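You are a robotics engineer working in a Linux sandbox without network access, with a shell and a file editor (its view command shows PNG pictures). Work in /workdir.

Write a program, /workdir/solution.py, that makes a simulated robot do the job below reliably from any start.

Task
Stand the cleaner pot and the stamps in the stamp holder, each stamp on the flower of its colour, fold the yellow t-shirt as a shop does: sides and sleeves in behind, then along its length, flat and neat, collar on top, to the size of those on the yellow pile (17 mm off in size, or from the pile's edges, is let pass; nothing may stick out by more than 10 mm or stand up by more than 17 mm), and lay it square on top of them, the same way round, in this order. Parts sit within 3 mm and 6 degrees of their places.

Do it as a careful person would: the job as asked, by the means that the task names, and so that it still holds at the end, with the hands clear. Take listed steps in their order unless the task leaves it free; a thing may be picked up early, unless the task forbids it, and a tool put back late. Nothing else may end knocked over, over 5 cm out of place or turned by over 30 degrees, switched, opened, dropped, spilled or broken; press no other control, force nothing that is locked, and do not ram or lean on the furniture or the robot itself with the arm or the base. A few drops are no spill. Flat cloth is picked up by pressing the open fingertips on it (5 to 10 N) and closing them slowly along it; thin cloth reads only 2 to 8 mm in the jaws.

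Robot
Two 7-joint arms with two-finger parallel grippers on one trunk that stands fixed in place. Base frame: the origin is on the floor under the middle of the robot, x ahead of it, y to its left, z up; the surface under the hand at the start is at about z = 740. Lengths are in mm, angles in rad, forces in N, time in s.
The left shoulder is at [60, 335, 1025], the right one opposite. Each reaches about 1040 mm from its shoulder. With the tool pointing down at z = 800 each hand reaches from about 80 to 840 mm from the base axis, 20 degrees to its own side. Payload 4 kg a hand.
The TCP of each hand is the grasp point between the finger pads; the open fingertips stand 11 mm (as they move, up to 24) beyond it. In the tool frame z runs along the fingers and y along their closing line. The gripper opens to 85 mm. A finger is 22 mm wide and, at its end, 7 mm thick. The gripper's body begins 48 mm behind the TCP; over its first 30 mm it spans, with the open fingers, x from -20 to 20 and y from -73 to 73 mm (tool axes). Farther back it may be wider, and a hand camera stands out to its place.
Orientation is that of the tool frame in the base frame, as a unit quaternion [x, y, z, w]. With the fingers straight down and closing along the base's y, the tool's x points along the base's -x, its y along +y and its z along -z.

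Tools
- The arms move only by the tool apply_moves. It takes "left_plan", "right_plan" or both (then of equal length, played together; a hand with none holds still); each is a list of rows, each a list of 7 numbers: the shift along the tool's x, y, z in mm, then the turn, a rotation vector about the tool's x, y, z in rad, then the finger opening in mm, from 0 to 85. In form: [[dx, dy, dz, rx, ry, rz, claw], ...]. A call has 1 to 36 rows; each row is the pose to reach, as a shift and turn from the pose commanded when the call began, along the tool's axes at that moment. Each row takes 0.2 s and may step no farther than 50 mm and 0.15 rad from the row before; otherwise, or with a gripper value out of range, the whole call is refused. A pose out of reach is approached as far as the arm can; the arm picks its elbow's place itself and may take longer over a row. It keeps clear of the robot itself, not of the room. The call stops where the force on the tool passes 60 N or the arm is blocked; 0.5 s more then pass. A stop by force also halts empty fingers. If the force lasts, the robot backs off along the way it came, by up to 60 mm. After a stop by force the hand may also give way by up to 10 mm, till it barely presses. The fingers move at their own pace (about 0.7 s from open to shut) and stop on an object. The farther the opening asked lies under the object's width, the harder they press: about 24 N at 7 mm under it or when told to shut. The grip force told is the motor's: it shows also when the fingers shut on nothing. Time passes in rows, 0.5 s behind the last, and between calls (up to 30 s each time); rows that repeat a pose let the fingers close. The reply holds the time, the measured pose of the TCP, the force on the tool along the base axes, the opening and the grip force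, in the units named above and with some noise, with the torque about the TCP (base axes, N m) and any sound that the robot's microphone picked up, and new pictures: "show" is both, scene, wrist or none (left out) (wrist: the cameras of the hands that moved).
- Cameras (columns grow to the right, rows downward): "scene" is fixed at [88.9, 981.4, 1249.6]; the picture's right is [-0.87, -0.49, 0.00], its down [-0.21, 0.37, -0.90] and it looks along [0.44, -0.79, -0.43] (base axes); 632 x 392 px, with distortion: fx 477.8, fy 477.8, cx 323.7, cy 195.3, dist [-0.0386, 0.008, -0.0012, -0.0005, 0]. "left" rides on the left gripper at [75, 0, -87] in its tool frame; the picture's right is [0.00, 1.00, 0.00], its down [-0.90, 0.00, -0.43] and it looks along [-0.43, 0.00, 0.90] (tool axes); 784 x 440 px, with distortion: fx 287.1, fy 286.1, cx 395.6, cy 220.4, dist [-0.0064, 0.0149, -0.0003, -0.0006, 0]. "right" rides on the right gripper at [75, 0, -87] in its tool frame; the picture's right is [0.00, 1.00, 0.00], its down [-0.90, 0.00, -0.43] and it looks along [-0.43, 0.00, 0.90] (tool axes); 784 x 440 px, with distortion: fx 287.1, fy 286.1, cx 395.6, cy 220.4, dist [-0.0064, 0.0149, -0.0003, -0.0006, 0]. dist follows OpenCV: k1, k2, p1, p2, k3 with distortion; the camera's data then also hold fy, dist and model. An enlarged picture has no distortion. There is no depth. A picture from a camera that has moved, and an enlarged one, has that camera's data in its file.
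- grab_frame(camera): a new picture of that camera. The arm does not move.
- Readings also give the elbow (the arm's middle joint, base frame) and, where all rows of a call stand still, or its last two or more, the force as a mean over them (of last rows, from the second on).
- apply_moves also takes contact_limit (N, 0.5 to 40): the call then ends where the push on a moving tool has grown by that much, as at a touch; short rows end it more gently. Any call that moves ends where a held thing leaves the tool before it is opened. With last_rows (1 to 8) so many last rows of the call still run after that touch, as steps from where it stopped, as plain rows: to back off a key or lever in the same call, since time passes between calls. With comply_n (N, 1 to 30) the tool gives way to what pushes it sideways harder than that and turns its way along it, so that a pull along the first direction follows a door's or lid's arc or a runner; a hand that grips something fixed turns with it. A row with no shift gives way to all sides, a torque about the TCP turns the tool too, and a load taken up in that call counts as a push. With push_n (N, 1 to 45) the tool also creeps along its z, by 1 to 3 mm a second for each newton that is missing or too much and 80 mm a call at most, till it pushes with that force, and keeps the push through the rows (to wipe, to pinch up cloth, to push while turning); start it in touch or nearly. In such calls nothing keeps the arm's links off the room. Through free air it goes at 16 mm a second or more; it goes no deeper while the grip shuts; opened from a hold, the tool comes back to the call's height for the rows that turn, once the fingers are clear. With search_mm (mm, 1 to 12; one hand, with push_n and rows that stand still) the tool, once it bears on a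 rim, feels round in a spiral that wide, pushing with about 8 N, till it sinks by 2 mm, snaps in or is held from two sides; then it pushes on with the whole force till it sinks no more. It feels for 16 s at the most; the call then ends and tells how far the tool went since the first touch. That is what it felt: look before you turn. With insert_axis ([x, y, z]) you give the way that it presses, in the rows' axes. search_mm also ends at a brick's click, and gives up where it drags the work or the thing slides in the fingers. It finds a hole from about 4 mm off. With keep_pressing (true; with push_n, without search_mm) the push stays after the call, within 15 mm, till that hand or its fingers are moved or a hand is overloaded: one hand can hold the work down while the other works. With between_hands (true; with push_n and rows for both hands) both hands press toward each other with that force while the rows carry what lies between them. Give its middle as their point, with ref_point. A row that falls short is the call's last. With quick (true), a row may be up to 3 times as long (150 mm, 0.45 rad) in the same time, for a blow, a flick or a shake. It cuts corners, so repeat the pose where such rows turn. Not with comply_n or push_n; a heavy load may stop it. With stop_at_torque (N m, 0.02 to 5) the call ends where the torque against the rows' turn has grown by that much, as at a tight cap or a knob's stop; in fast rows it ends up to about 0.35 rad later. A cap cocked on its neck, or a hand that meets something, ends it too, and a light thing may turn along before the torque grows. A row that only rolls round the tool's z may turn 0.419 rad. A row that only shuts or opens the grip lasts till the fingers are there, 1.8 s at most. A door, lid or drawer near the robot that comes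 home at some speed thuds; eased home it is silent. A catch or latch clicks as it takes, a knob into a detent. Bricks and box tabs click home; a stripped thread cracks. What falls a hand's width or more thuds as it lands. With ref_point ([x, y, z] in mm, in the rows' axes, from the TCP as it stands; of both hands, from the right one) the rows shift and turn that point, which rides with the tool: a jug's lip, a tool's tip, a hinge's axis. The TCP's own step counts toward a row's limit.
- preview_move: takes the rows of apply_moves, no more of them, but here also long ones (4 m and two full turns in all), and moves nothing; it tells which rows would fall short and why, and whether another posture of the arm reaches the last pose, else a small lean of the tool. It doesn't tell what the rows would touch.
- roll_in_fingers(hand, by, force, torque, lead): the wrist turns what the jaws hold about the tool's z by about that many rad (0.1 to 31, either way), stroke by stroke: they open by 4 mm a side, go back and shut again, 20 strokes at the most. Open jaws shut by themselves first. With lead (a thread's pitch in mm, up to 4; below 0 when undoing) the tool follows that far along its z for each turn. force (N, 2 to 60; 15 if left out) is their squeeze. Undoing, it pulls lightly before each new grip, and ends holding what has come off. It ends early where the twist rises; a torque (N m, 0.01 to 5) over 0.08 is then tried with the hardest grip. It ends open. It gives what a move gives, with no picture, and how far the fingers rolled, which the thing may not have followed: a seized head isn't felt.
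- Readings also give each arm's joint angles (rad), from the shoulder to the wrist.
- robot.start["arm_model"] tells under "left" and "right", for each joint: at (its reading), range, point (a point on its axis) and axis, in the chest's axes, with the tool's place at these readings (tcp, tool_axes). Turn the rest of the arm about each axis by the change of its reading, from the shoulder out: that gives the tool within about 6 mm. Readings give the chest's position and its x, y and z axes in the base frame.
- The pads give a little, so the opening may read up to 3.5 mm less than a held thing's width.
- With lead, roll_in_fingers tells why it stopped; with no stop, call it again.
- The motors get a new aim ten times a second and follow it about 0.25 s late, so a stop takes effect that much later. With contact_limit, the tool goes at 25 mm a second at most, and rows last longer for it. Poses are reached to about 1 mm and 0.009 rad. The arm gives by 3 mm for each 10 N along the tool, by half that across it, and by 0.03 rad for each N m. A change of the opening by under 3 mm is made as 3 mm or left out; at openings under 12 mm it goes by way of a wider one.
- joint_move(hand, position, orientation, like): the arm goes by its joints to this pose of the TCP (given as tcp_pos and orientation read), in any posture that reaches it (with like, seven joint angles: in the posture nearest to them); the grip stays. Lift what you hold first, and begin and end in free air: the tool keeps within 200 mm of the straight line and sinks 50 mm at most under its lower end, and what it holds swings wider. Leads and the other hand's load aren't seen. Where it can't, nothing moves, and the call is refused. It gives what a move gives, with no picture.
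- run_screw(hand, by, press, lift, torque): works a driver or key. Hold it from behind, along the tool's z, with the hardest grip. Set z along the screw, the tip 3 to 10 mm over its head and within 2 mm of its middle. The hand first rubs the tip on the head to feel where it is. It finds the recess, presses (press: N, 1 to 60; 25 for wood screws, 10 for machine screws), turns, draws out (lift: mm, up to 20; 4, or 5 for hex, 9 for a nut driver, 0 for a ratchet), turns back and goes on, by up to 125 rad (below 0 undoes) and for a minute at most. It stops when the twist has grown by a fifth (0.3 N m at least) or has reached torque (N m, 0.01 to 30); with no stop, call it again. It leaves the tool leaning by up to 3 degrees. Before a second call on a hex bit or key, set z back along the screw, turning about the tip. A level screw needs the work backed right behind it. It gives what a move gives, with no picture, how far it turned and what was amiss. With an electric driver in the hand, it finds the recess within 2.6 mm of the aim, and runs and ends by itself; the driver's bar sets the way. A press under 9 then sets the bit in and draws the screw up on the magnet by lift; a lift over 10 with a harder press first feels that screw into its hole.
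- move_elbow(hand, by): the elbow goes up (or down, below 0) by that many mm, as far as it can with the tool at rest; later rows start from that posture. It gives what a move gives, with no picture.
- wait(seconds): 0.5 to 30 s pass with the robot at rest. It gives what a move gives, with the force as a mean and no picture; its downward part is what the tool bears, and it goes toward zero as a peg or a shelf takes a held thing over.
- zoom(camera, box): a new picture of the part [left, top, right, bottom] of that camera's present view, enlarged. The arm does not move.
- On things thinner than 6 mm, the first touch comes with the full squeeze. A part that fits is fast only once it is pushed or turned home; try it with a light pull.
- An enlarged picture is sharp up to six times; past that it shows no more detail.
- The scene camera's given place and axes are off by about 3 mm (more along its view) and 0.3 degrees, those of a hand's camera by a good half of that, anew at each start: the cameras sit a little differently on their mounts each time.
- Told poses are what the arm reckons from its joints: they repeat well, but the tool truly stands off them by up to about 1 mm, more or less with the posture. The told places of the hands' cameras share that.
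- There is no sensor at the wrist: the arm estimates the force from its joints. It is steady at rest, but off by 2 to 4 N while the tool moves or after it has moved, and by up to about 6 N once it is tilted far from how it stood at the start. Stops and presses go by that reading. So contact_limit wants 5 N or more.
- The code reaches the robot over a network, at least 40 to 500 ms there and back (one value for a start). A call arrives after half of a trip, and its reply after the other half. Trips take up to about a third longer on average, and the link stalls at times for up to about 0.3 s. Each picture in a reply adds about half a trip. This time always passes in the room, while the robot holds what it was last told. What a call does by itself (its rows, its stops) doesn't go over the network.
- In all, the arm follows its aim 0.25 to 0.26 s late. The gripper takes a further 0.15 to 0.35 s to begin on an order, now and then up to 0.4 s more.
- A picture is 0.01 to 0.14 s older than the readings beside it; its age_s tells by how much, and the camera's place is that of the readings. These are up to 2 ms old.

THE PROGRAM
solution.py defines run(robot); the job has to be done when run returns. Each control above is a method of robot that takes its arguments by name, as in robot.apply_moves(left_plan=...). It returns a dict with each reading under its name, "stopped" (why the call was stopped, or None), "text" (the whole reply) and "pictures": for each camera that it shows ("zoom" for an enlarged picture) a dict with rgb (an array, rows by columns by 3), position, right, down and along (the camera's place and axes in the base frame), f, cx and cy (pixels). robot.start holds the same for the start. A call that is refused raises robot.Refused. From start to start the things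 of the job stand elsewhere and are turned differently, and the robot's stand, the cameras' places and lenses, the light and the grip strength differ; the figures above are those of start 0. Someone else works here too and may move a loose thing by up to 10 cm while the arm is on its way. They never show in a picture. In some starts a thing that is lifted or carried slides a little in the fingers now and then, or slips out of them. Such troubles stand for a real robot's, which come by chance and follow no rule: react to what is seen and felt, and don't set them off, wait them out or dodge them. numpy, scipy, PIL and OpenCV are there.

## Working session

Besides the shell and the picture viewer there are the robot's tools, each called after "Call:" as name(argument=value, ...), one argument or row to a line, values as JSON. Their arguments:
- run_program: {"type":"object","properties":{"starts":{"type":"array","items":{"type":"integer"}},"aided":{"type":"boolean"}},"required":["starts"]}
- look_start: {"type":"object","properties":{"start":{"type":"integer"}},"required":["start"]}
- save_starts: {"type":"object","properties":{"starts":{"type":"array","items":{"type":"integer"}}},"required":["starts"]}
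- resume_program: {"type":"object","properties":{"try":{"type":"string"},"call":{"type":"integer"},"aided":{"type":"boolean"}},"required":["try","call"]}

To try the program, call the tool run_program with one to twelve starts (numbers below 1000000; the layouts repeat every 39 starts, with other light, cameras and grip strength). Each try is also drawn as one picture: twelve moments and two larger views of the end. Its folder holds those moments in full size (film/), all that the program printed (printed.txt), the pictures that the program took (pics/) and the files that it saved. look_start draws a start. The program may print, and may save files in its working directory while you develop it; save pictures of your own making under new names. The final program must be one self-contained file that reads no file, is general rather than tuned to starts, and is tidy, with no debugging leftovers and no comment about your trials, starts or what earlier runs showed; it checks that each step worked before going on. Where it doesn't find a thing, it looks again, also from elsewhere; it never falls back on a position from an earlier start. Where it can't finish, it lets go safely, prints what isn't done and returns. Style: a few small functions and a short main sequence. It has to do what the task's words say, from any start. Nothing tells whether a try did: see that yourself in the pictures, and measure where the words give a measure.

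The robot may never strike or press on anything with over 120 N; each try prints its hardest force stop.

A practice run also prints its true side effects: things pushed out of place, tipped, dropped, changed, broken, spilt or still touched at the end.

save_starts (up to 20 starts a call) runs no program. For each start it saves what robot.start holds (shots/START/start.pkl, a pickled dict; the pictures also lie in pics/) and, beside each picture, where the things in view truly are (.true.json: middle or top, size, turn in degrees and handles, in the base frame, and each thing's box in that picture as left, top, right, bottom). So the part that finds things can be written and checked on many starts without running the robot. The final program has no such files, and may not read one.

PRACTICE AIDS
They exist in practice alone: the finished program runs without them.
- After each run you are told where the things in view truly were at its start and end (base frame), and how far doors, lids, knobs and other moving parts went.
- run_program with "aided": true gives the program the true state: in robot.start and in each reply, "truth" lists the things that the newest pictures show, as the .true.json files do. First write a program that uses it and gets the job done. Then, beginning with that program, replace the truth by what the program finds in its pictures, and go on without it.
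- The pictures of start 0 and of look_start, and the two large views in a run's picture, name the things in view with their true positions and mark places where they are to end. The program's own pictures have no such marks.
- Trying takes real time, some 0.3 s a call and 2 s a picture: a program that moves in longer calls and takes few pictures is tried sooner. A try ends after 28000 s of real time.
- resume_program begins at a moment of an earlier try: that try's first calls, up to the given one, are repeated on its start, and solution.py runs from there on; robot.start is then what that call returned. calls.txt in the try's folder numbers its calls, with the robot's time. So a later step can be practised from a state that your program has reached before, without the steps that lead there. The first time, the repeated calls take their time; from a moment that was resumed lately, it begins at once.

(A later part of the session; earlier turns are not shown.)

```bash
cd /workdir && cat dev/task1.py && cat dev/wrap.py dev/var.py
```

```text
class Thing:
    """The pot or a stamp: its height, where it is gripped, how wide it is there, and where it was last seen."""

    def __init__(self, name):
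        self.name, self.is_pot, self.place = name, name == "pot", None
        self.solid, self.top, self.waist, self.width = (POT, 58, 32, 40.5) if self.is_pot else (BLOCK, 48, 23, 23.7)
        self.label, self.ahead = ("cleaner pot", 70) if self.is_pot else (name + " stamp", -130)

    def grip(self, place, lean):
        p = pose(place(z=self.waist + 12), place.angle + 180, self.width + (30 if self.is_pot else 22), lean * heading(place.angle))
        return backed(p, -12)

    def turns(self, arm, place):
        """The ways round in which the thing may stand at a place, the handiest first."""
        ahead = bearing(place.origin - arm.shoulder)
        angles = ahead + np.array([0, 30, -30, 60, -60]) if self.is_pot else [wrap(place.angle, 180)]
        return [Place(place.origin, a) for a in angles]

    def plan(self, arm, sources, targets):
        """The least lean of the hand with which it reaches both a source and a target: strain, lean, source, target."""
        def best(places, lean):
            return min(((max(0, *(arm.strain(raised(self.grip(p, lean), z)) for z in (0, LIFT))), p) for p in places), key=lambda b: b[0])
        plans = [(best(sources, lean), best(targets, lean), lean) for lean in TILTS[:90:3] if lean > -25]
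        return min(((max(a[0], b[0]), lean, a[1], b[1]) for a, b, lean in plans), key=lambda plan: plan[0])

    def spot(self, cam, holder):
        return spot_pot(cam, holder) if self.is_pot else spot_stamp(cam, self.name, holder)

    def fit(self, cam, near, holder=None):
        """The exact place in a close picture, or None. With the holder given, near may be rough."""
        if holder and self.is_pot:
            near = spot_pot(cam, holder, near)
        if near is None:
            return None
        share, place = fit_stamp(cam, near) if holder and not self.is_pot else fit_outline(cam, self.solid, near, 8 if self.is_pot else 5)
        return place if share > 0.4 and (self.is_pot or knob_colour(cam, place) == self.name) else None

    def is_held(self, rig, hand):
        return abs(rig.width(hand) - self.width) < 3.5


class Holder:
    def __init__(self, rig):
        self.rig = rig
        self.find()
        cam = rig.look("left", self.place(), 125)
        _, fitted = fit_outline(cam, HOLDER, self.place, 5, any_height=True)
        rig.nearer["left"] += (TABLE - fitted.origin[2]) / cam["along"][2]
        score, colours, self.place = max((read_labels(cam, self.place.moved(turn=a)) for a in (0, 90, 180, -90)), key=lambda r: r[0])
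        if score < 0.15:
            raise Undone("the flowers in the stamp holder cannot be made out")
        self.pockets = dict(zip(["pot"] + colours, [POT_POCKET] + POCKETS))
        self.refit(rig.look("left", self.place(), 125))

    def find(self, angle=0.0):
        for _ in range(3):
            rough = self.rig.search(["left"], spot_holder, "stamp holder")
            self.place = Place(rough.origin, angle + wrap(rough.angle - angle, 90))
            self.rig.travel(left=self.rig.arms["left"].viewpoint(self.place(), 290))
            if self.refit(self.rig.look("left", self.place(), 125), 12):
                return
        raise Undone("the stamp holder cannot be made out")

    def refit(self, cam, reach=6):
        share, place = fit_outline(cam, HOLDER, self.place, reach)
        if share > 0.25:
            self.place = place
        return share > 0.25

    def pocket(self, thing):
        return self.place.moved(*self.pockets[thing.name], POCKET_FLOOR)


LIFT = 78


def carried(p, source, target):
    """The pose that a hand comes to as what it holds goes from one place to another."""
    turn = Place((0, 0, 0), target.angle - source.angle)
    return pose(target(*source.local(p[:3]), p[2] - source.origin[2]), p[5] + turn.angle, p[6], turn(*p[3:5]))


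def held_place(rig, hand, thing, place, p):
    """Where the thing is now, which was at a place when the hand had the pose p."""
    now = rig.at(hand)
    near = Place(now[:3] + (turn_of(now) * turn_of(p).inv()).apply(place.origin - p[:3]), place.angle + now[5] - p[5])
    share, fitted = fit_outline(rig.look(hand, near(z=15), 40), thing.solid, near, 4)
    return fitted if share > 0.15 else near


def pick(rig, hand, thing, targets, holder):
    """Lifts a thing. Gives the place where it hangs and the target that suits the grip, or None if it was not there."""
    arm = rig.arms[hand]
    rig.travel(**{hand: arm.eased(pose(thing.place(z=thing.top + 55), 180 + thing.turns(arm, thing.place)[0].angle * thing.is_pot, 85))})
    place = thing.fit(rig.look(hand, thing.place(z=25), 60), thing.place, holder)
    if place is None:
        return None
    _, lean, source, target = thing.plan(arm, thing.turns(arm, place), targets)
    rig.go({hand: [raised(thing.grip(source, lean), z) for z in (LIFT, thing.top - thing.waist + 12)]})
    place = thing.fit(rig.look(hand, source(z=25), 50), source)
    if place is None:
        return None
    place = Place(place.origin, source.angle if thing.is_pot else place.angle)
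    grip = thing.grip(place, lean)
    if not rig.go({hand: [raised(grip, thing.top - thing.waist + 8), grip]}, contact_limit=12):
        return None
    rig.go({hand: [raised(grip, claw=0)] * 2})
    gripped = rig.at(hand)
    if not (thing.is_held(rig, hand) and rig.go({hand: raised(gripped, LIFT)}) and thing.is_held(rig, hand)):
        rig.go({hand: [raised(rig.at(hand), claw=grip[6])] * 2})
        return None
    held = held_place(rig, hand, thing, place, gripped)
    return Place(held.origin, place.angle if thing.is_pot else held.angle), target


def lower(rig, hand, p, above):
    """Lowers a hand gently till what it holds touches. Gives how far above the pose that was."""
    rig.go({hand: [raised(rig.at(hand), 5), raised(p, above), raised(p, above)]})
    rig.go({hand: raised(p, above)})
    rig.go({hand: raised(p, -3)}, step=1.5, contact_limit=6)
    return rig.at(hand)[2] - p[2]


def seat(rig, thing, p):
    """Lowers a thing into its pocket; where it rests on the rim, tries a little to each side."""
    for shift in (0, (-1.2, 0, 0), (0, -1.2, 0), (0, 1.2, 0), (1.2, 0, 0)):
        above = lower(rig, "left", moved(p, shift), 14)
        if above < 4 or above > 11:
            break
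    return above < 4 and thing.is_held(rig, "left")


def release(rig, hand, thing):
    p = raised(rig.at(hand), claw=thing.width + (20 if thing.is_pot else 12))
    rig.go({hand: [p, p, raised(p, 45), rig.arms[hand].eased(raised(p, LIFT))]})


def set_down(rig, hand, thing, p, place):
    rig.travel(**{hand: raised(p, LIFT)})
    if thing.is_held(rig, hand):
        lower(rig, hand, p, 12)
        thing.place = place
    release(rig, hand, thing)


def bring_nearer(rig, thing, holder):
    """The right hand puts a thing on a bare patch of table that the left one reaches too."""
    shoulders = [a.shoulder for a in rig.arms.values()]
    patch = rig.search(["right"], lambda cam: spot_bare_patch(cam, shoulders, holder.place), "room for the " + thing.label, (holder.place(-170)[0], 40, 540))
    picked, thing.place = pick(rig, "right", thing, thing.turns(rig.arms["right"], patch), holder.place), None
    if picked:
        set_down(rig, "right", thing, carried(rig.at("right"), *picked), patch)


def insert(rig, thing, holder):
    """The left hand takes a thing to its pocket. If it does not sink in there, it is put back. True if it stands in it."""
    source = thing.place
    picked, thing.place = pick(rig, "left", thing, [holder.pocket(thing)], holder.place), None
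    if picked is None:
        return False
    held, lifted = picked[0], rig.at("left")
    rig.travel(left=raised(carried(lifted, held, holder.pocket(thing)), LIFT - POCKET_FLOOR))
    found = holder.refit(rig.look("left"))
    if found and thing.is_held(rig, "left") and seat(rig, thing, carried(lifted, held, holder.pocket(thing))):
        release(rig, "left", thing)
        return True
    set_down(rig, "left", thing, raised(lifted, -LIFT), source)
    holder.find(holder.place.angle)
    return False


def stand_in_holder(rig, thing, holder):
    left = rig.arms["left"]
    for _ in range(8):
        hands = HANDS[::-1] if thing.is_pot else HANDS
        thing.place = thing.place or rig.search(hands, lambda cam: thing.spot(cam, holder.place), thing.label, (holder.place(thing.ahead)[0], 335, 540))
        if np.linalg.norm((thing.place.origin - left.shoulder)[:2]) > 870:
            bring_nearer(rig, thing, holder)
        elif insert(rig, thing, holder):
            return
    raise Undone(f"the {thing.label} does not go into the holder")


def fill_holder(rig):
    holder = Holder(rig)
    for name in holder.pockets:
        stand_in_holder(rig, Thing(name), holder)
    return holder.place


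# ---- dev wrapper
import time, pickle, inspect, functools
np.set_printoptions(precision=1, suppress=True, linewidth=220)
T0 = time.time(); _p = print; _log = open('log.txt', 'w'); REC = []; G = {}
def print(*a, **k):
    if str(a[0]).startswith('Not done'): _p(*a)
    _p(*a, file=_log); _log.flush()
KEY = {(400, 541): 0, (552, 621): 1, (398, 452): 2, (386, 388): 3, (401, 403): 4, (333, 562): 5, (352, 396): 6, (336, 517): 7, (444, 577): 8, (433, 594): 9, (376, 505): 10, (349, 375): 11, (464, 371): 12, (514, 565): 13, (415, 442): 14, (444, 487): 15, (379, 442): 16, (468, 467): 17, (503, 541): 18, (480, 456): 19, (457, 510): 20, (379, 431): 21, (307, 425): 22, (536, 365): 23, (520, 453): 24, (426, 487): 25, (304, 340): 26, (409, 368): 27, (493, 490): 28, (313, 452): 29, (482, 420): 30, (515, 540): 31, (413, 539): 32, (472, 506): 33, (330, 434): 34, (410, 354): 35, (416, 332): 36, (567, 612): 37, (372, 547): 38}
def layout(robot):
    t = next((t for t in robot.start.get('truth') or [] if t['name'].startswith('red')), None)
    return KEY[min(KEY, key=lambda k: np.linalg.norm(np.array(k) - t['centre'][:2]))] if t else -1
def short(x):
    if isinstance(x, Place): return f'P({x.origin[0]:.1f},{x.origin[1]:.1f},{x.origin[2]:.0f},{x.angle:.1f})'
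    if isinstance(x, Thing): return x.name
    if isinstance(x, Cloth):
        if x.span(1)[1] < 180: x = x.squared()
        r, f = x.span(0)
        return f'Cloth {short(x.place)} area {len(x.uv)} u {r:.0f}..{f:.0f} v ' + ' '.join('%.0f:%.0f..%.0f' % (u, *x.span(1, u)) for u in np.linspace(r + 15, f - 45, 5)) + ' ends ' + ' '.join('%d:%.0f..%.0f' % (v, *x.span(0, v, 4)) for v in (-74, 0, 74))
    if isinstance(x, (tuple, list)): return '(' + ' '.join(map(short, x)) + ')'
    if isinstance(x, dict): return '{cam}' if 'rgb' in x else '{' + ' '.join(f'{k}:{short(v)}' for k, v in x.items()) + '}'
    if isinstance(x, (float, np.floating)): return f'{x:.2f}'
    return '' if isinstance(x, (Rig, Holder)) else str(x)
def stage(): return '/'.join(f.function for f in inspect.stack(0)[::-1] if f.function in STAGES)
def traced(name, owner=None, args=False, after=None):
    f = getattr(owner, name) if owner else globals()[name]
    @functools.wraps(f)
    def g(*a, **k):
        r = f(*a, **k); rig = G['rig']
        print(f"[{rig.read['time']:.0f}s {time.time()-T0:.0f}r #{G['n']}] {name}", short(a) if args else '', '->', short(r), after(rig, *a) if after else '')
        return r
    setattr(owner, name, g) if owner else globals().__setitem__(name, g)
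STAGES = ('find_pile', 'find_shirt', 'measure', 'stack', 'search', 'held_place', 'pick', 'insert', 'find', 'fold_shirt', 'bring_nearer', 'inspect_holder', 'inspect_pile')
class Spy:
    def __init__(s, robot): s.r = robot; s.start = robot.start; s.Refused = robot.Refused
    def __getattr__(s, name):
        def call(**k):
            G['n'] += 1; r = getattr(s.r, name)(**k)
            if r.get('truth'): G['truth'] = r['truth']
            odd = [l[:230] for l in r['text'].split('\n') if 'out of reach' in l]
            if (r.get('stopped') and 'contact_limit' not in k) or odd: print('  !!', f"#{G['n']}", name, stage(), r.get('stopped'), odd, r['left_elbow'], r['right_elbow'], r['left_tcp_pos'], r['right_tcp_pos'])
            return r
        return call
_look = Rig.look
def look(self, hand, centre=None, radius=None):
    cam = _look(self, hand, centre, radius)
    REC.append(dict(tag=stage(), n=G['n'], hand=hand, cam=cam, truth=G.pop('truth', None), at=self.at(hand), width=self.width(hand))); G['last'] = REC[-1]
    pickle.dump(REC[-1], open('rec.pkl', 'ab'))
    return cam
Rig.look = look
_init = Rig.__init__
def init(self, robot): _init(self, robot); G['rig'] = self
Rig.__init__ = init
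def true_of(word, full=False):
    t = next((t for t in G['last']['truth'] or [] if t['name'].startswith(word)), None)
    return t and (t if full else [t[k] for k in (('top_z',) if 'corners' in t else ('centre', 'yaw', 'tilt'))])
def snap(rig, c, r=300, word=''):
    cam = rig.robot.start['pictures']['scene']; m = project(cam, c); k = r * cam["f"] / np.linalg.norm(np.asarray(c) - cam["position"]); h, w = cam["rgb"].shape[:2]
    z = rig.robot.zoom(camera="scene", box=[int(max(0, m[0] - k)), int(max(0, m[1] - k * .62)), int(min(w, m[0] + k)), int(min(h, m[1] + k * .62))])
    T = G.pop('truth', None); pickle.dump(dict(tag='snap', n=G['n'], cam=z['pictures']['zoom'], truth=T), open('rec.pkl', 'ab'))
    if word and not any(t['name'].startswith(word) for t in T or []): rig.robot.grab_frame(camera='left'); T = G.pop('truth', None)
    return next((t for t in T or [] if t['name'].startswith(word)), None)
hands_of = lambda rig, *a: ' '.join(f'{h[0]}{rig.at(h)[:6]} w{rig.width(h)}' for h in HANDS)
traced('fit', Thing, after=lambda rig, t, *a: (t.name, true_of('cleaner' if t.is_pot else t.name)))
traced('refit', Holder, after=lambda rig, h, *a: (short(h.place), round(rig.nearer['left'], 1), true_of('stamp holder')))
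traced('search', Rig); traced('lower', after=lambda rig, r, h, p, a: ((rig.at(h) - p)[:6], rig.width(h)))
for n in ('insert', 'bring_nearer', 'find_shirt', 'lies_flat', 'is_strip', 'lay_again', 'held_place'): traced(n)
traced('find_pile', after=lambda *a: true_of('folded')); traced('measure', after=lambda *a: true_of('yellow'))
_pinch = pinch
def pinch(rig, grips, *a, **k): G['grips'] = grips; return _pinch(rig, grips, *a, **k)
traced('holds', after=lambda rig, *a: ' '.join(f'{h[0]} aim{p[3:]} got{(rig.at(h) - p)[:3]} w{rig.width(h)} elb{np.array(rig.read[h + "_elbow"]).astype(int)}' for h, p in G['grips'].items()))
_holds = holds
def holds(rig, hands, least):
    r = _holds(rig, hands, least)
    if not stage().endswith('stack') or not _holds(rig, hands, 1): return r
    at = {h: rig.at(h) for h in hands}; rig.go({h: raised(p, 45) for h, p in at.items()}, step=20)
    t = snap(rig, at['left'][:3] + (60, -60, 30), 170, 'yellow'); up = t and min(c[2] for c in t['corners'][:2]) > 770
    print('lifted', t and t['corners'], [rig.width(h) for h in hands], up)
    if not up: rig.go({h: raised(p, 8) for h, p in at.items()}, step=20)
    return up if t else r
traced('follow', after=hands_of); 
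_stack = stack
def stack(rig, cloth, hem, pile, attempt):
    global follow
    f = follow
    def g(rig, path):
        r = f(rig, path)
        if len(path) > 20: snap(rig, pile(-100, 0, 90), 220)
        return r
    follow = g; r = _stack(rig, cloth, hem, pile, attempt); follow = f; G['pile'] = pile
    return r
_run = run
def run(robot):
    G['n'] = 0; pickle.dump(dict(robot.start), open('start.pkl', 'wb')); n = layout(robot); P.update(VAR.get(n, {})); print('layout', n, P)
    _run(Spy(robot))
    if 'pile' in G:
        pile = G['pile']; t = true_of('yellow', True); snap(G['rig'], pile(), 170)
        if t: print('onpile', pile.local(t['corners']).ravel(), 'neck', pile.local(t['neck']), t['top_z'], true_of('folded'))
VAR = {n: dict(k3=(i + i // 6) % 2, k4=i % 6, wipe2=12, wipe4=(20, 8)[i % 2], lean4=(40, 40, 15)[(i + i // 6) % 3]) for i, n in enumerate((0, 5, 7, 2, 13, 15, 23, 24, 37, 31, 12, 27))}
```

```bash
cd /workdir && cat dev/vis.py
```

```text
TABLE_COLOUR = np.array([95, 120, 145]) / 255
HUES = dict(red=1, orange=24, green=133, blue=220, purple=268, pink=329)
VIVID = dict(red=(0.4, 0.25), orange=(0.62, 0.38), green=(0.25, 0.15), blue=(0.5, 0.3), purple=(0.25, 0.15), pink=(0.15, 0.1))


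class Place:
    """A point and a heading: u runs along the heading, v to its left."""

    def __init__(self, origin, angle=0.0):
        self.origin, self.angle = np.array(origin, float), float(angle)

    def __call__(self, u=0.0, v=0.0, z=0.0):
        return self.origin + np.multiply.outer(u, heading(self.angle)) + np.multiply.outer(v, heading(self.angle + 90)) + np.multiply.outer(z, Z)

    def local(self, points):
        return (np.asarray(points) - self.origin) @ np.stack([heading(self.angle), heading(self.angle + 90)], 1)

    def moved(self, u=0.0, v=0.0, z=0.0, turn=0.0):
        return Place(self(u, v, z), self.angle + turn)


def box(length, width):
    return np.array([(1, 1), (1, -1), (-1, -1), (-1, 1)]) * (length / 2, width / 2)


def disc(radius):
    return radius * np.array([heading(a)[:2] for a in range(0, 360, 15)])


def solid(*slices):
    return np.vstack([np.c_[shape, np.full(len(shape), z)] for z, shape in slices])


def white_balance(rgb):
    """Gains that give the table, the bluest large thing in view, its usual colour."""
    pixels = rgb[:len(rgb) * 4 // 7].reshape(-1, 3) + 4.0
    pixels = pixels[pixels.sum(1) > 130]
    blueness = pixels[:, 2] / pixels[:, 0]
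    return TABLE_COLOUR / np.median(pixels[blueness > np.percentile(blueness, 70)], 0)


def exposed(rgb, gain):
    """The gains scaled so that the table has its usual brightness in this picture."""
    colours = Colours((rgb[::4, ::4] * gain).astype(np.float32))
    return gain * TABLE_COLOUR[2] / np.median(colours.val[colours.bare]) if colours.bare.mean() > 0.03 else gain


def sample(cam, pixels):
    return cv2.remap(cam["rgb"].astype(np.float32), pixels.astype(np.float32), None, cv2.INTER_LINEAR) * cam["gain"].astype(np.float32)


class Colours:
    def __init__(self, rgb):
        self.hue, self.sat, self.val = np.moveaxis(cv2.cvtColor(rgb, cv2.COLOR_RGB2HSV), -1, 0)
        self.bare = self.near(211, 24) & (self.sat > 0.2) & (self.sat < 0.5) & (self.val > 0.2)
        self.yellow = self.near(50, 13) & (self.sat > 0.33)
        self.brown = self.near(18, 22) & (self.sat > 0.2) & (self.val < 0.55)

    def near(self, hue, within):
        return np.abs(wrap(self.hue - hue)) < within

    def coloured(self, name):
        vivid = (self.sat > VIVID[name][0]) | (self.sat * self.val > VIVID[name][1])
        return self.near(HUES[name] + (8 if name == "blue" else 0), 12 if name in ("red", "orange", "blue") else 22) & vivid & (self.val > 0.2)


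class Plan(Colours):
    """A picture laid flat on the level plane through a place; rows run along its u, columns along its v."""

    def __init__(self, cam, place, half, grain):
        self.place, self.grain = place, grain
        self.u, self.v = np.meshgrid(*(np.arange(-h, h + grain / 2, grain) for h in half), indexing="ij")
        points = place(self.u, self.v)
        pixels = project(cam, points)
        rays = (points - cam["position"]) @ np.stack([cam["right"], cam["down"], cam["along"]], 1)
        between_fingers = (np.abs(rays[..., 0]) < (cam["claw"] / 270 - 0.01) * rays[..., 2]) & (rays[..., 1] < 0.5 * rays[..., 2])
        self.seen = np.all((pixels >= 0) & (pixels <= np.array(cam["rgb"].shape[1::-1]) - 1), -1) & ((rays[..., 1] < 0.13 * rays[..., 2]) | between_fingers)
        self.rgb = sample(cam, pixels) * self.seen[..., None]
        super().__init__(self.rgb)

    def cloth(self):
        printed = np.any([self.coloured(c) for c in HUES], 0) | self.near(HUES["blue"] + 8, 10)
        return self.yellow & (self.val > 0.2) | printed & (self.share(self.yellow, disc(30)) > 0.2)

    def table(self):
        """The table top with all that stands on it."""
        _, parts, sizes, _ = cv2.connectedComponentsWithStats(cv2.morphologyEx(self.bare.astype(np.uint8), cv2.MORPH_OPEN, np.ones((5, 5))))
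        sizes = np.r_[0, sizes[1:, cv2.CC_STAT_AREA]]
        points, top = cv2.findNonZero((sizes > 0.15 * sizes.max()).astype(np.uint8)[parts]), np.zeros(parts.shape, np.uint8)
        return top > 0 if points is None else cv2.fillConvexPoly(top, cv2.convexHull(points), 1) > 0

    def share(self, mask, outline, angle=0.0, rim=0.0):
        """For each point, the share of an outline laid there (with rim: of a band around it) that the mask fills."""
        n = int((np.hypot(*outline.T).max() + rim) / self.grain) + 2
        corners = Place((0, 0, 0), angle)(*outline.T)[:, 1::-1] / self.grain + n
        kernel = cv2.fillPoly(np.zeros((2 * n + 1,) * 2, np.uint8), [np.round(corners * 16).astype(np.int32)], 1, shift=4)
        if rim:
            away = cv2.distanceTransform(1 - kernel, cv2.DIST_L2, 5) * self.grain
            kernel = (away > rim / 2) & (away <= rim)
        return cv2.filter2D(mask.astype(np.float32), -1, kernel.astype(np.float32) / kernel.sum(), borderType=cv2.BORDER_CONSTANT)

    def peak(self, score, angle=0.0):
        i = np.unravel_index(np.argmax(score), score.shape)
        return float(score[i]), self.place.moved(self.u[i], self.v[i], turn=angle)

    def match(self, mask, outline, angles, rim):
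        """The place where the mask fills the outline best and least of what lies around it, and a score up to 1."""
        peaks = [self.peak(self.share(mask, outline, a) - self.share(mask, outline, a, rim), a) for a in angles]
        return max(peaks, key=lambda peak: peak[0])


def fit_outline(cam, corners, place, reach, any_height=False):
    """Shifts and turns a convex solid until its outline meets the edges against the table. Gives the share that does."""
    for span in reach * np.array([1, 1, 0.5, 0.5, 0.25, 0.25]):
        ring = corners[cv2.convexHull(project(cam, place(*corners.T)).astype(np.float32), returnPoints=False).ravel()]
        along = np.r_[0, np.cumsum(np.linalg.norm(np.roll(ring, -1, 0) - ring, axis=1))]
        points, ahead = (np.stack([np.interp(along[-1] * steps(160) + d, along[:-1], c, period=along[-1]) for c in ring.T]) for d in (0, 0.1))
        pixels = project(cam, place(*points))
        normal = (project(cam, place(*ahead)) - pixels)[:, ::-1] * (1, -1)
        normal /= np.linalg.norm(normal, axis=1, keepdims=True)
        scale = cam["f"] / ((place.origin - cam["position"]) @ cam["along"])
        offsets = np.arange(-span * scale - 4, span * scale + 4, 0.5)
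        line = cv2.blur(sample(cam, pixels[:, None] + offsets[:, None] * normal[:, None]), (3, 1))
        bare, warm = Colours(line).bare, np.log((line[..., 0] + 0.03) / (line[..., 2] + 0.03))
        if corners is POT:
            edge = np.linalg.norm(line[:, 8:-2] - line[:, 2:-8], axis=2) * bare[:, 10:]
        else:
            edge = (warm[:, 2:-8] - warm[:, 8:-2]) * (warm[:, :-10] > 0.15) * np.where(bare, 0.3, 0.15 * (warm < 0))[:, 10:]
        crest = np.maximum(edge - 0.7 * edge.max(1, keepdims=True), 0) * (np.abs(np.arange(edge.shape[1]) - edge.argmax(1)[:, None]) < 8)
        miss, found = crest @ offsets[5:-5] / (crest.sum(1) + 1e-9) / scale, edge.max(1) > 0.04
        slopes = np.stack([((project(cam, place.moved(*step)(*points)) - pixels) * normal).sum(1) / scale for step in np.diag([1, 1, any_height, 1])], 1)
        fit = least_squares(lambda x: np.r_[(slopes @ x - miss)[found], 0.05 * x], np.zeros(4), loss="cauchy", f_scale=span / 5)
        place = place.moved(*fit.x)
    return float(np.mean(found & (np.abs(slopes @ fit.x - miss) < 0.8))), place


HOLDER = solid((0, box(190, 184)), (22, box(190, 184)))
BLOCK = solid((0.5, box(31, 39)), (2, box(32, 40)), (15, box(32, 40)), (16, box(30, 38)))
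POT = solid((0.5, disc(19.5)), (46, disc(20.5)), (57.5, disc(20.5)))
POT_POCKET, POCKETS, POCKET_FLOOR = (62, 0), [(u, v) for u in (0, -66) for v in (58, 0, -58)], 13


def on_table(place):
    return Place(np.r_[place.origin[:2], TABLE], place.angle)


def whole_table(cam, height, grain):
    return Plan(cam, Place((650, cam["position"][1], TABLE + height)), (500, 600), grain)


def spot_holder(cam):
    plan = whole_table(cam, 20, 4)
    score, place = plan.match(plan.brown & plan.table(), box(190, 184), range(-45, 45, 5), 30)
    return on_table(place) if score > 0.5 else None


def read_labels(cam, place):
    """How plainly the least plain flower shows, the flowers' colours pocket by pocket, and the place."""
    plans = [Plan(cam, place.moved(u, v, POCKET_FLOOR), (12, 12), 0.5) for u, v in POCKETS]
    shares = np.array([[plan.coloured(c).mean() for c in HUES] for plan in plans])
    pockets, colours = linear_sum_assignment(-shares)
    return shares[pockets, colours].min(), [list(HUES)[c] for c in colours], place


def spot_bare_patch(cam, shoulders, holder):
    plan = whole_table(cam, 0, 4)
    points = plan.place(plan.u, plan.v)
    free = (plan.share(plan.bare, disc(48)) > 0.99) & (plan.share(plan.bare | plan.cloth(), disc(72)) > 0.97) & np.any(holder.local(points) < (0, -340), -1)
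    farthest = np.max([np.linalg.norm((points - s)[..., :2], axis=-1) for s in shoulders], 0)
    score, place = plan.peak(free * (865 - farthest))
    return place if score > 0 else None


def spot_stamp(cam, colour, holder):
    plan = whole_table(cam, 42, 2)
    knob, there = plan.coloured(colour), holder.local(plan.place(plan.u, plan.v))
    wood = plan.near(27, 12) & (plan.sat > 0.3)
    alone = (plan.share(plan.bare, disc(30), rim=30) > 0.25) & (plan.share(wood, disc(26)) > 0.1)
    score, place = plan.peak((plan.share(knob, disc(12)) - 0.5 * plan.share(knob, disc(12), rim=18)) * alone * (np.abs(there).max(-1) > 105) * (there[..., 0] < 120))
    return on_table(place) if score > 0.3 else None


def spot_pot(cam, holder, near=None):
    plan = Plan(cam, near.moved(z=55), (80, 80), 1) if near else whole_table(cam, 55, 2)
    lid, there = plan.seen & (plan.sat < 0.19) & (plan.val < 0.5), holder.local(plan.place(plan.u, plan.v))
    alone = (plan.share(plan.bare | plan.yellow, disc(25), rim=36) > 0.4) & ((there[..., 0] < 100) | (there[..., 1] < -300))
    score, place = plan.peak((plan.share(lid, disc(20)) - plan.share(lid, disc(20), rim=20)) * alone * (plan.share(plan.table(), disc(20)) > 0.5))
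    return on_table(place) if score > 0.55 else None


def knob_colour(cam, place):
    plan = Plan(cam, place.moved(z=44), (13, 13), 0.5)
    inside = np.hypot(plan.u, plan.v) < 12
    shares = {c: plan.coloured(c)[inside].mean() for c in HUES}
    return max(shares, key=shares.get) if max(shares.values()) > 0.05 else None


def fit_stamp(cam, near):
    return max((fit_outline(cam, BLOCK, near.moved(turn=a), 10) for a in range(0, 180, 30)), key=lambda fit: fit[0])


SHIRT = np.array([(0, 166), (260, 166), (248, 205), (342, 260), (408, 140), (450, 53), (435, 0)])
SHIRT = np.vstack([SHIRT, SHIRT[-2::-1] * (1, -1)]) - (232, 0)
PILE, PILE_TOP = (229, 189), 35
PRINT = dict(red=(42, 0), pink=(0, 0), orange=(13, 40), blue=(13, -40))


def fit_shirt(cam, near=None):
    plan = Plan(cam, near.moved(z=4), (300, 320), 1.5) if near else whole_table(cam, 4, 5)
    score, place = plan.match(plan.cloth(), SHIRT, np.arange(-5, 5.1, 0.5) if near else range(-180, 180, 6), 24)
    return on_table(place) if score > (0.85 if near else 0.55) else None


def fit_print(plan, angles):
    """The place of the flower print, at its middle flower and heading for the collar, and a score up to 1."""
    flowers = {c: plan.near(HUES[c], 16) & (plan.sat > 0.12) & (plan.share(plan.yellow, disc(45)) > 0.2) for c in PRINT}
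    return max((plan.peak(sum(plan.share(flowers[c], disc(19) + at, a) for c, at in PRINT.items()) / len(PRINT), a) for a in angles), key=lambda peak: peak[0])


def spot_pile(cam):
    plan = whole_table(cam, PILE_TOP, 4)
    score, place = plan.match(plan.cloth(), box(*PILE), range(-90, 90, 6), 30)
    return place if score > 0.55 else None


def fit_pile(cam, near):
    _, rough = fit_print(Plan(cam, near, (170, 170), 2), range(0, 360, 6))
    score, flower = fit_print(Plan(cam, rough, (80, 80), 0.8), np.arange(-6, 6.1, 0.5))
    return Place(flower(71), wrap(flower.angle)) if score > 0.55 else None


def cloth_points(plan, apart=None):
    """The points of the largest piece of cloth in a plan, leaving out the pile at the place apart."""
    mask = plan.cloth()
    if apart:
        mask &= np.any(np.abs(apart.local(plan.place(plan.u, plan.v))) > np.array(PILE) / 2 + 3, -1)
    rims = cv2.findContours(cv2.morphologyEx(mask.astype(np.uint8), cv2.MORPH_OPEN, np.ones((3, 3))), cv2.RETR_EXTERNAL, cv2.CHAIN_APPROX_NONE)[0]
    filled = cv2.drawContours(np.zeros(mask.shape, np.uint8), sorted(rims, key=cv2.contourArea)[-1:], -1, 1, -1) > 0
    if filled.sum() < 5000:
        raise Undone("the t-shirt is not where it was laid")
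    return plan.place(plan.u[filled], plan.v[filled])


class Cloth:
    """Points of cloth, one to the square millimetre, measured in the axes of a place."""

    def __init__(self, points, place):
        self.points, self.place, self.uv = points, place, place.local(points)

    def corner(self, u, v):
        return self.uv[np.argsort(self.uv @ (u, v))[-5:]].mean(0)

    def span(self, axis, at=None, band=8):
        """The least and greatest coordinate along an axis, overall or about where the other one is at."""
        off = np.zeros(len(self.uv)) if at is None else np.abs(self.uv[:, 1 - axis] - at)
        return np.percentile(self.uv[off <= off.min() + band, axis], (0.2, 99.8))

    def squared(self):
        """The same, measured along its middle line from the middle of its rear edge."""
        rear, front = self.span(0)
        stations = np.linspace(rear + 25, front - 50, 8)
        slope, offset = np.polyfit(stations, [self.span(1, u).mean() for u in stations], 1)
        middle = self.place.moved(0, offset, turn=np.degrees(np.arctan(slope)))
        return Cloth(self.points, middle.moved(Cloth(self.points, middle).span(0, 0, 70)[0]))
```

```bash
cd /workdir && python3 dev/lg.py 017 'holds|measure|!!|lies_flat|is_strip|Not done' 119 132 | cut -c1-330; cat dev/lg.py dev/show.py
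```

```text
== 119 layout 2 {wipe2: 12, wipe: 20, wipe4: 8, k3: 1, k4: 3, lean4: 40}
 !! #22 apply_moves bring_nearer/pick stopped in row 2 (right hand): the held thing left the tool; the commanded pose is now the measured one [] [134.1,456.1,1419] [395.1,-442,1254.1] [419.7,560.1,1024.6] [698.5,-402.8,874.8]
#175 holds  True l aim[1. 0.2 189. 30. ] got[1. -1.2 2.2] w4.4 r aim[1. 0.2 189. 30. ] got[1.6 0.5 2. ] w5.2
#181 measure  Cloth P(480,162.2,740,-90) area 115106 u -1..432 v 14:-101..153 107:-97..153 200:-97..154 294:-95..225 387:-98..170 ends -74:-0..430 0:0..426 74:-1..422 [761]
#181 lies_flat  True 
#184 holds  True l aim[0. 0. 90. 36.] got[-16.5 -0.2 2.4] w2.8 r aim[0. 0. 254. 36.] got[-14.7 4.7 1.8] w2.8
#189 measure  Cloth P(473.4,166.4,740,-88.9) area 80653 u -2..436 v 13:-96..89 108:-92..95 202:-93..96 297:-92..93 391:-95..91 ends -74:3..429 0:4..427 74:-5..427 [766]
#189 is_strip  True 
#192 holds  False l aim[14. 0.3 181.1 40. ] got[2.6 -0.8 2.5] w0 r aim[0. 0. 181.1 40. ] got[1.4 1.2 0.4] w4.8
#196 measure  Cloth P(474.3,149.8,740,-88.8) area 80674 u -1..430 v 14:-99..93 106:-95..97 199:-94..97 292:-92..94 385:-95..91 ends -74:2..423 0:3..423 74:-5..416 [766]
#199 holds  False l aim[14. 0.3 181.2 40. ] got[2.6 16.2 2.6] w0.8 r aim[0. 0. 181.2 40. ] got[0.6 18.9 0.5] w3.6
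#203 measure  Cloth P(474.1,149.8,740,-88.8) area 80047 u -1..425 v 14:-99..93 105:-94..97 197:-94..97 288:-92..94 380:-96..91 ends -74:2..419 0:3..419 74:-4..410 [766]
#206 holds  False l aim[14. 0.3 181.2 40. ] got[3.6 -1. 2.6] w0 r aim[0. 0. 181.2 40. ] got[0.4 2. 0.5] w4.8
#210 measure  Cloth P(471.8,142.6,740,-88.3) area 80596 u -2..428 v 13:-99..93 106:-94..97 198:-95..97 290:-92..94 383:-96..90 ends -74:1..422 0:2..421 74:-4..414 [766]
#213 holds  False l aim[14. 0.4 181.7 40. ] got[1.9 15.6 2.6] w1.2 r aim[0. 0. 181.7 40. ] got[1.2 19.1 0.2] w3.6
#217 measure  Cloth P(471.6,142.6,740,-88.2) area 80157 u -2..425 v 13:-99..93 105:-95..97 197:-95..97 288:-92..94 380:-95..90 ends -74:1..420 0:2..420 74:-4..410 [766]
Not done: the t-shirt is not folded along its length
== 132 layout 15 {wipe2: 12, wipe: 20, wipe4: 8, k3: 1, k4: 5, lean4: 15}
#151 holds  True l aim[20.7 3.3 189. 30. ] got[-0.8 -0.7 5.2] w3.6 r aim[20.7 3.3 189. 30. ] got[1.6 2.3 6. ] w4.3
#157 measure  Cloth P(480,190,740,-90) area 102741 u 9..427 v 24:-95..55 114:-94..199 203:-98..171 292:-99..183 382:-95..120 ends -74:5..421 0:16..414 74:37..415 [778]
#157 lies_flat  False 
#160 holds  True l aim[0. 0. 90. 40.] got[20.4 -0.4 2.6] w3.3 r aim[0. 0. 90. 40.] got[19.6 0.3 3.5] w4.3
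#166 measure  Cloth P(480,190,740,-90) area 107596 u 11..446 v 26:-87..50 120:-93..212 214:-100..172 307:-103..163 401:-105..133 ends -74:5..440 0:20..448 74:42..429 [780]
#166 lies_flat  False 
#169 holds  True l aim[0. -0. 87.3 40. ] got[19.6 -1.4 3.3] w3.3 r aim[0. -0. 87.3 40. ] got[19.7 -1. 3.2] w5
#175 measure  Cloth P(480,190,740,-90) area 111630 u 9..444 v 24:-93..48 118:-97..199 212:-105..166 305:-109..184 399:-112..144 ends -74:2..437 0:18..450 74:40..431 [774]
#175 lies_flat  False 
#178 holds  True l aim[0. -0. 87.1 40. ] got[18.6 -1.6 2.3] w2.6 r aim[0. -0. 87.1 40. ] got[19.9 -0.5 3.2] w4
#184 measure  Cloth P(480,190,740,-90) area 115506 u 8..443 v 23:-91..74 117:-91..210 210:-97..177 304:-101..195 398:-107..166 ends -74:3..435 0:13..444 74:29..433 [771]
#184 lies_flat  False 
#187 holds  True l aim[0. -0. 87.6 40. ] got[20.7 -1.3 2.8] w4.3 r aim[0. -0. 87.6 40. ] got[18.6 -0.8 3. ] w5
Not done: the t-shirt's sides are not folded neatly
"""lg.py RUN pattern [starts]: compact log lines"""
import sys,glob,re
for d in sorted(glob.glob(f'/workdir/runs/{sys.argv[1]}_*')):
    s=d.split('start')[1]
    if sys.argv[3:] and s not in sys.argv[3:]: continue
    L=open(d+'/log.txt').read().split('\n'); print('==',s,L[0].replace("'",''))
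    for l in L[1:]:
        if re.search(sys.argv[2],l):
            l=re.sub(r'\[\d+s \d+r (#\d+)\]',r'\1',l); l=re.sub(r' elb\[[^\]]*\]','',l); l=re.sub(r'(\d)\.0\b',r'\1',l); l=re.sub(r'\s+',' ',l).replace('[ ','[').replace(', ',',').replace('->','')
            print(l[:250])
"""show.py cols w RUN_START:n,n,.. | RUN:tagsuffix[k]  [crop=l,t,r,b]"""
exec(open('/workdir/dev/tv.py').read())
items=[]; crop=None
for a in sys.argv[3:]:
    if a.startswith('crop='): crop=[int(v) for v in a[5:].split(',')]; continue
    pat,what=a.split(':'); pat=pat.replace('_','_start') if '_' in pat else pat+'_*'
    by={}
    for d,r in recs(pat): by.setdefault(d,[]).append(r)
    for d,R in by.items():
        for w in what.split(','):
            if w.isdigit(): rs=[r for r in R if r['n']==int(w)]
            else:
                tag,k=(w.split('@')+[None])[:2]; rs=[r for r in R if r['tag'].endswith(tag)]
                if k is not None: rs=rs[int(k):][:1]
            for r in rs:
                im=r['cam']['rgb']
                if crop and 'dist' in r['cam']: im=im[crop[1]:crop[3],crop[0]:crop[2]]
                items.append((f"{d.split('start')[1]} #{r['n']} {r['tag'].split('/')[-1]}",im))
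w=int(sys.argv[2]); sheet(items,int(sys.argv[1]),w,crop and w*(crop[3]-crop[1])//(crop[2]-crop[0]))
```

```bash
cd /workdir && python3 dev/show.py 3 620 017_132:157,166,184 017_119:189,196,217 && ls runs/017_start132 runs/017_start132/film
```

```text
runs/017_start132:
calls.txt
film
film.png
log.txt
pics
printed.txt
rec.pkl
solution.py
start.pkl

runs/017_start132/film:
00_0s.png
01_29s.png
02_47s.png
03_73s.png
04_90s.png
05_117s.png
06_142s.png
07_179s.png
08_213s.png
09_269s.png
10_317s.png
11_389s.png
```

View /workdir/viz/s.png

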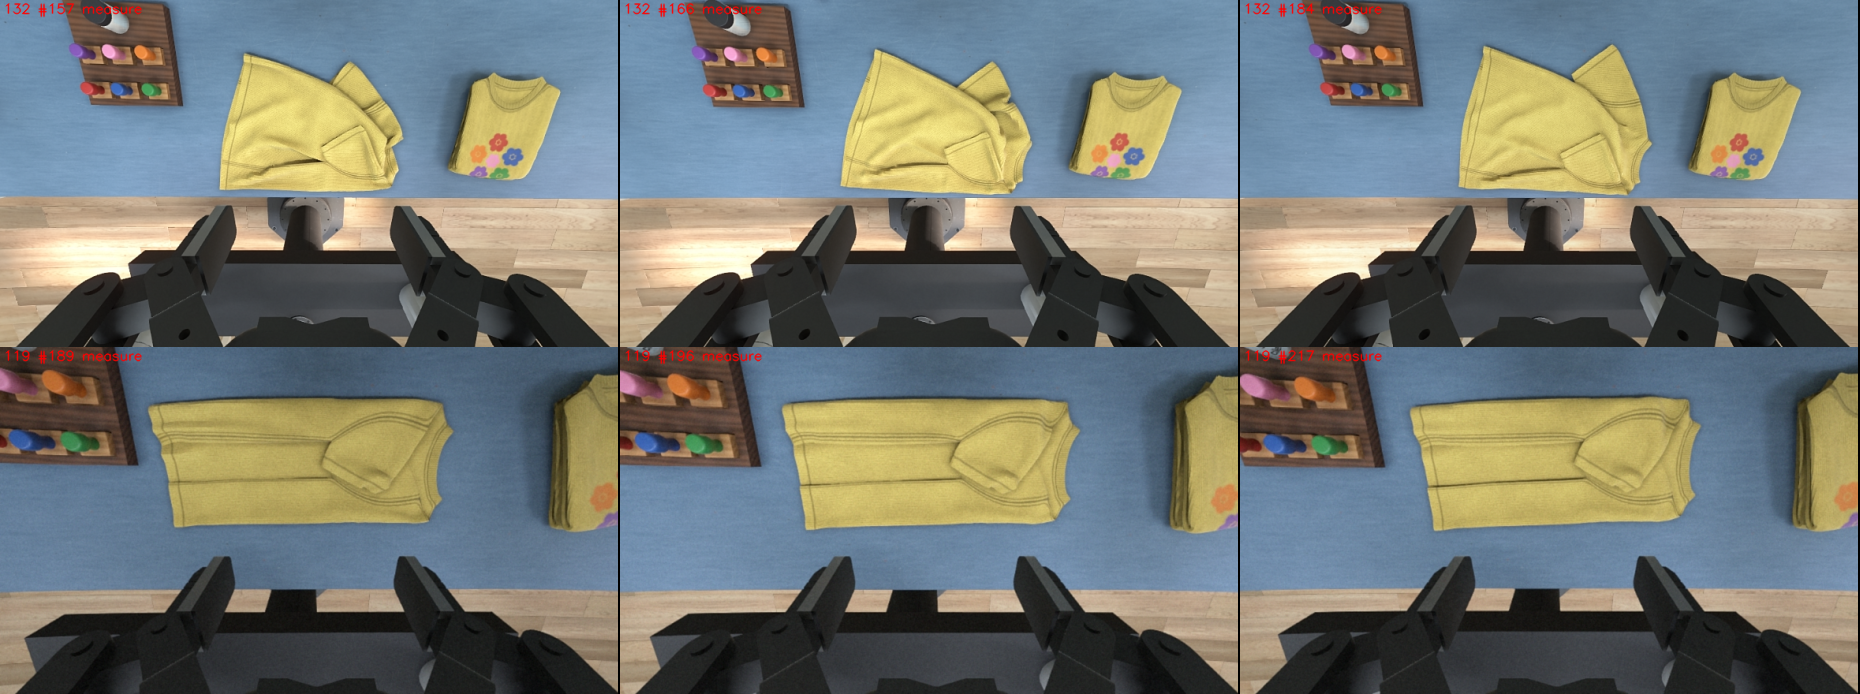

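```bash
cd /workdir && python3 dev/lg.py 017 'holds.*aim\[[^]]* 40\. \]|holds.* 40\.\]|lies_flat|is_strip' | grep -v "90. 40\|87.. 40" | cut -c1-200; cat runs/017_start132/printed.txt | head -40
```

```text
== 117 layout 0 {wipe2: 12, wipe: 20, wipe4: 20, k3: 0, k4: 0, lean4: 40}
#163 lies_flat  True 
#171 is_strip  True 
#174 holds  True l aim[14. 0.1 180.3 40. ] got[1.2 16.4 2.8] w4 r aim[0. 0. 180.3 40. ] got[1.5 18.5 0.7] w5.6
== 119 layout 2 {wipe2: 12, wipe: 20, wipe4: 8, k3: 1, k4: 3, lean4: 40}
#181 lies_flat  True 
#189 is_strip  True 
#192 holds  False l aim[14. 0.3 181.1 40. ] got[2.6 -0.8 2.5] w0 r aim[0. 0. 181.1 40. ] got[1.4 1.2 0.4] w4.8
#199 holds  False l aim[14. 0.3 181.2 40. ] got[2.6 16.2 2.6] w0.8 r aim[0. 0. 181.2 40. ] got[0.6 18.9 0.5] w3.6
#206 holds  False l aim[14. 0.3 181.2 40. ] got[3.6 -1. 2.6] w0 r aim[0. 0. 181.2 40. ] got[0.4 2. 0.5] w4.8
#213 holds  False l aim[14. 0.4 181.7 40. ] got[1.9 15.6 2.6] w1.2 r aim[0. 0. 181.7 40. ] got[1.2 19.1 0.2] w3.6
== 122 layout 5 {wipe2: 12, wipe: 20, wipe4: 8, k3: 1, k4: 1, lean4: 40}
#142 lies_flat  True 
#150 is_strip  True 
#153 holds  True l aim[14. -0.3 178.7 40. ] got[1.8 -0.3 0.6] w4 r aim[0. 0. 178.7 40. ] got[1.3 1.8 1.2] w4.5
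== 124 layout 7 {wipe2: 12, wipe: 20, wipe4: 20, k3: 0, k4: 2, lean4: 15}
#157 lies_flat  True 
#165 is_strip  True 
#168 holds  True l aim[14. 0. 180.2 40. ] got[3.2 15.5 3. ] w3.2 r aim[0. 0. 180.2 40. ] got[1.8 18.7 0.8] w4.3
== 129 layout 12 {wipe2: 12, wipe: 20, wipe4: 20, k3: 1, k4: 4, lean4: 15}
#157 lies_flat  True 
#165 is_strip  True 
#168 holds  True l aim[14. 0.4 181.7 40. ] got[3.5 -2.4 2.9] w2.8 r aim[0. 0. 181.7 40. ] got[1.2 1.6 0.7] w3.7
== 130 layout 13 {wipe2: 12, wipe: 20, wipe4: 20, k3: 0, k4: 4, lean4: 40}
#157 lies_flat  True 
#165 is_strip  True 
#168 holds  True l aim[14. 0.2 180.7 40. ] got[2.7 15.8 2.5] w3.2 r aim[0. 0. 180.7 40. ] got[2.2 20.6 1. ] w4.4
== 132 layout 15 {wipe2: 12, wipe: 20, wipe4: 8, k3: 1, k4: 5, lean4: 15}
#157 lies_flat  False 
#166 lies_flat  False 
#175 lies_flat  False 
#184 lies_flat  False 
== 140 layout 23 {wipe2: 12, wipe: 20, wipe4: 20, k3: 1, k4: 0, lean4: 40}
#160 lies_flat  True 
#167 lies_flat  True 
#174 lies_flat  True 
#182 is_strip  True 
#185 holds  True l aim[23. 0.4 181.1 40. ] got[2.3 -0.7 3.7] w4.7 r aim[0. 0. 181.1 40. ] got[2.2 2.3 1.3] w4.7
== 141 layout 24 {wipe2: 12, wipe: 20, wipe4: 8, k3: 0, k4: 1, lean4: 15}
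#191 lies_flat  True 
#199 is_strip  True 
#202 holds  True l aim[14. 0. 180.1 40. ] got[3.6 15.3 2. ] w4 r aim[0. 0. 180.1 40. ] got[0.7 19.2 0.7] w6.1
== 144 layout 27 {wipe2: 12, wipe: 20, wipe4: 8, k3: 0, k4: 5, lean4: 40}
#171 lies_flat  True 
#179 is_strip  True 
#182 holds  True l aim[14. 0.1 180.3 40. ] got[2.9 15.5 2.5] w2.9 r aim[0. 0. 180.3 40. ] got[1.2 19.7 0.7] w4
== 148 layout 31 {wipe2: 12, wipe: 20, wipe4: 8, k3: 0, k4: 3, lean4: 40}
#157 lies_flat  True 
#165 is_strip  True 
#168 holds  True l aim[14. -0. 180. 40.] got[2.5 15.8 2.9] w4 r aim[0. 0. 180. 40.] got[2. 18.5 1.1] w4
== 154 layout 37 {wipe2: 12, wipe: 20, wipe4: 20, k3: 1, k4: 2, lean4: 40}
#160 lies_flat  True 
#168 is_strip  True 
#171 holds  True l aim[14. 0. 180.1 40. ] got[2.3 -0.1 1.3] w3.2 r aim[0. 0. 180.1 40. ] got[1.5 2.6 0.5] w4.4
Not done: the t-shirt's sides are not folded neatly
```

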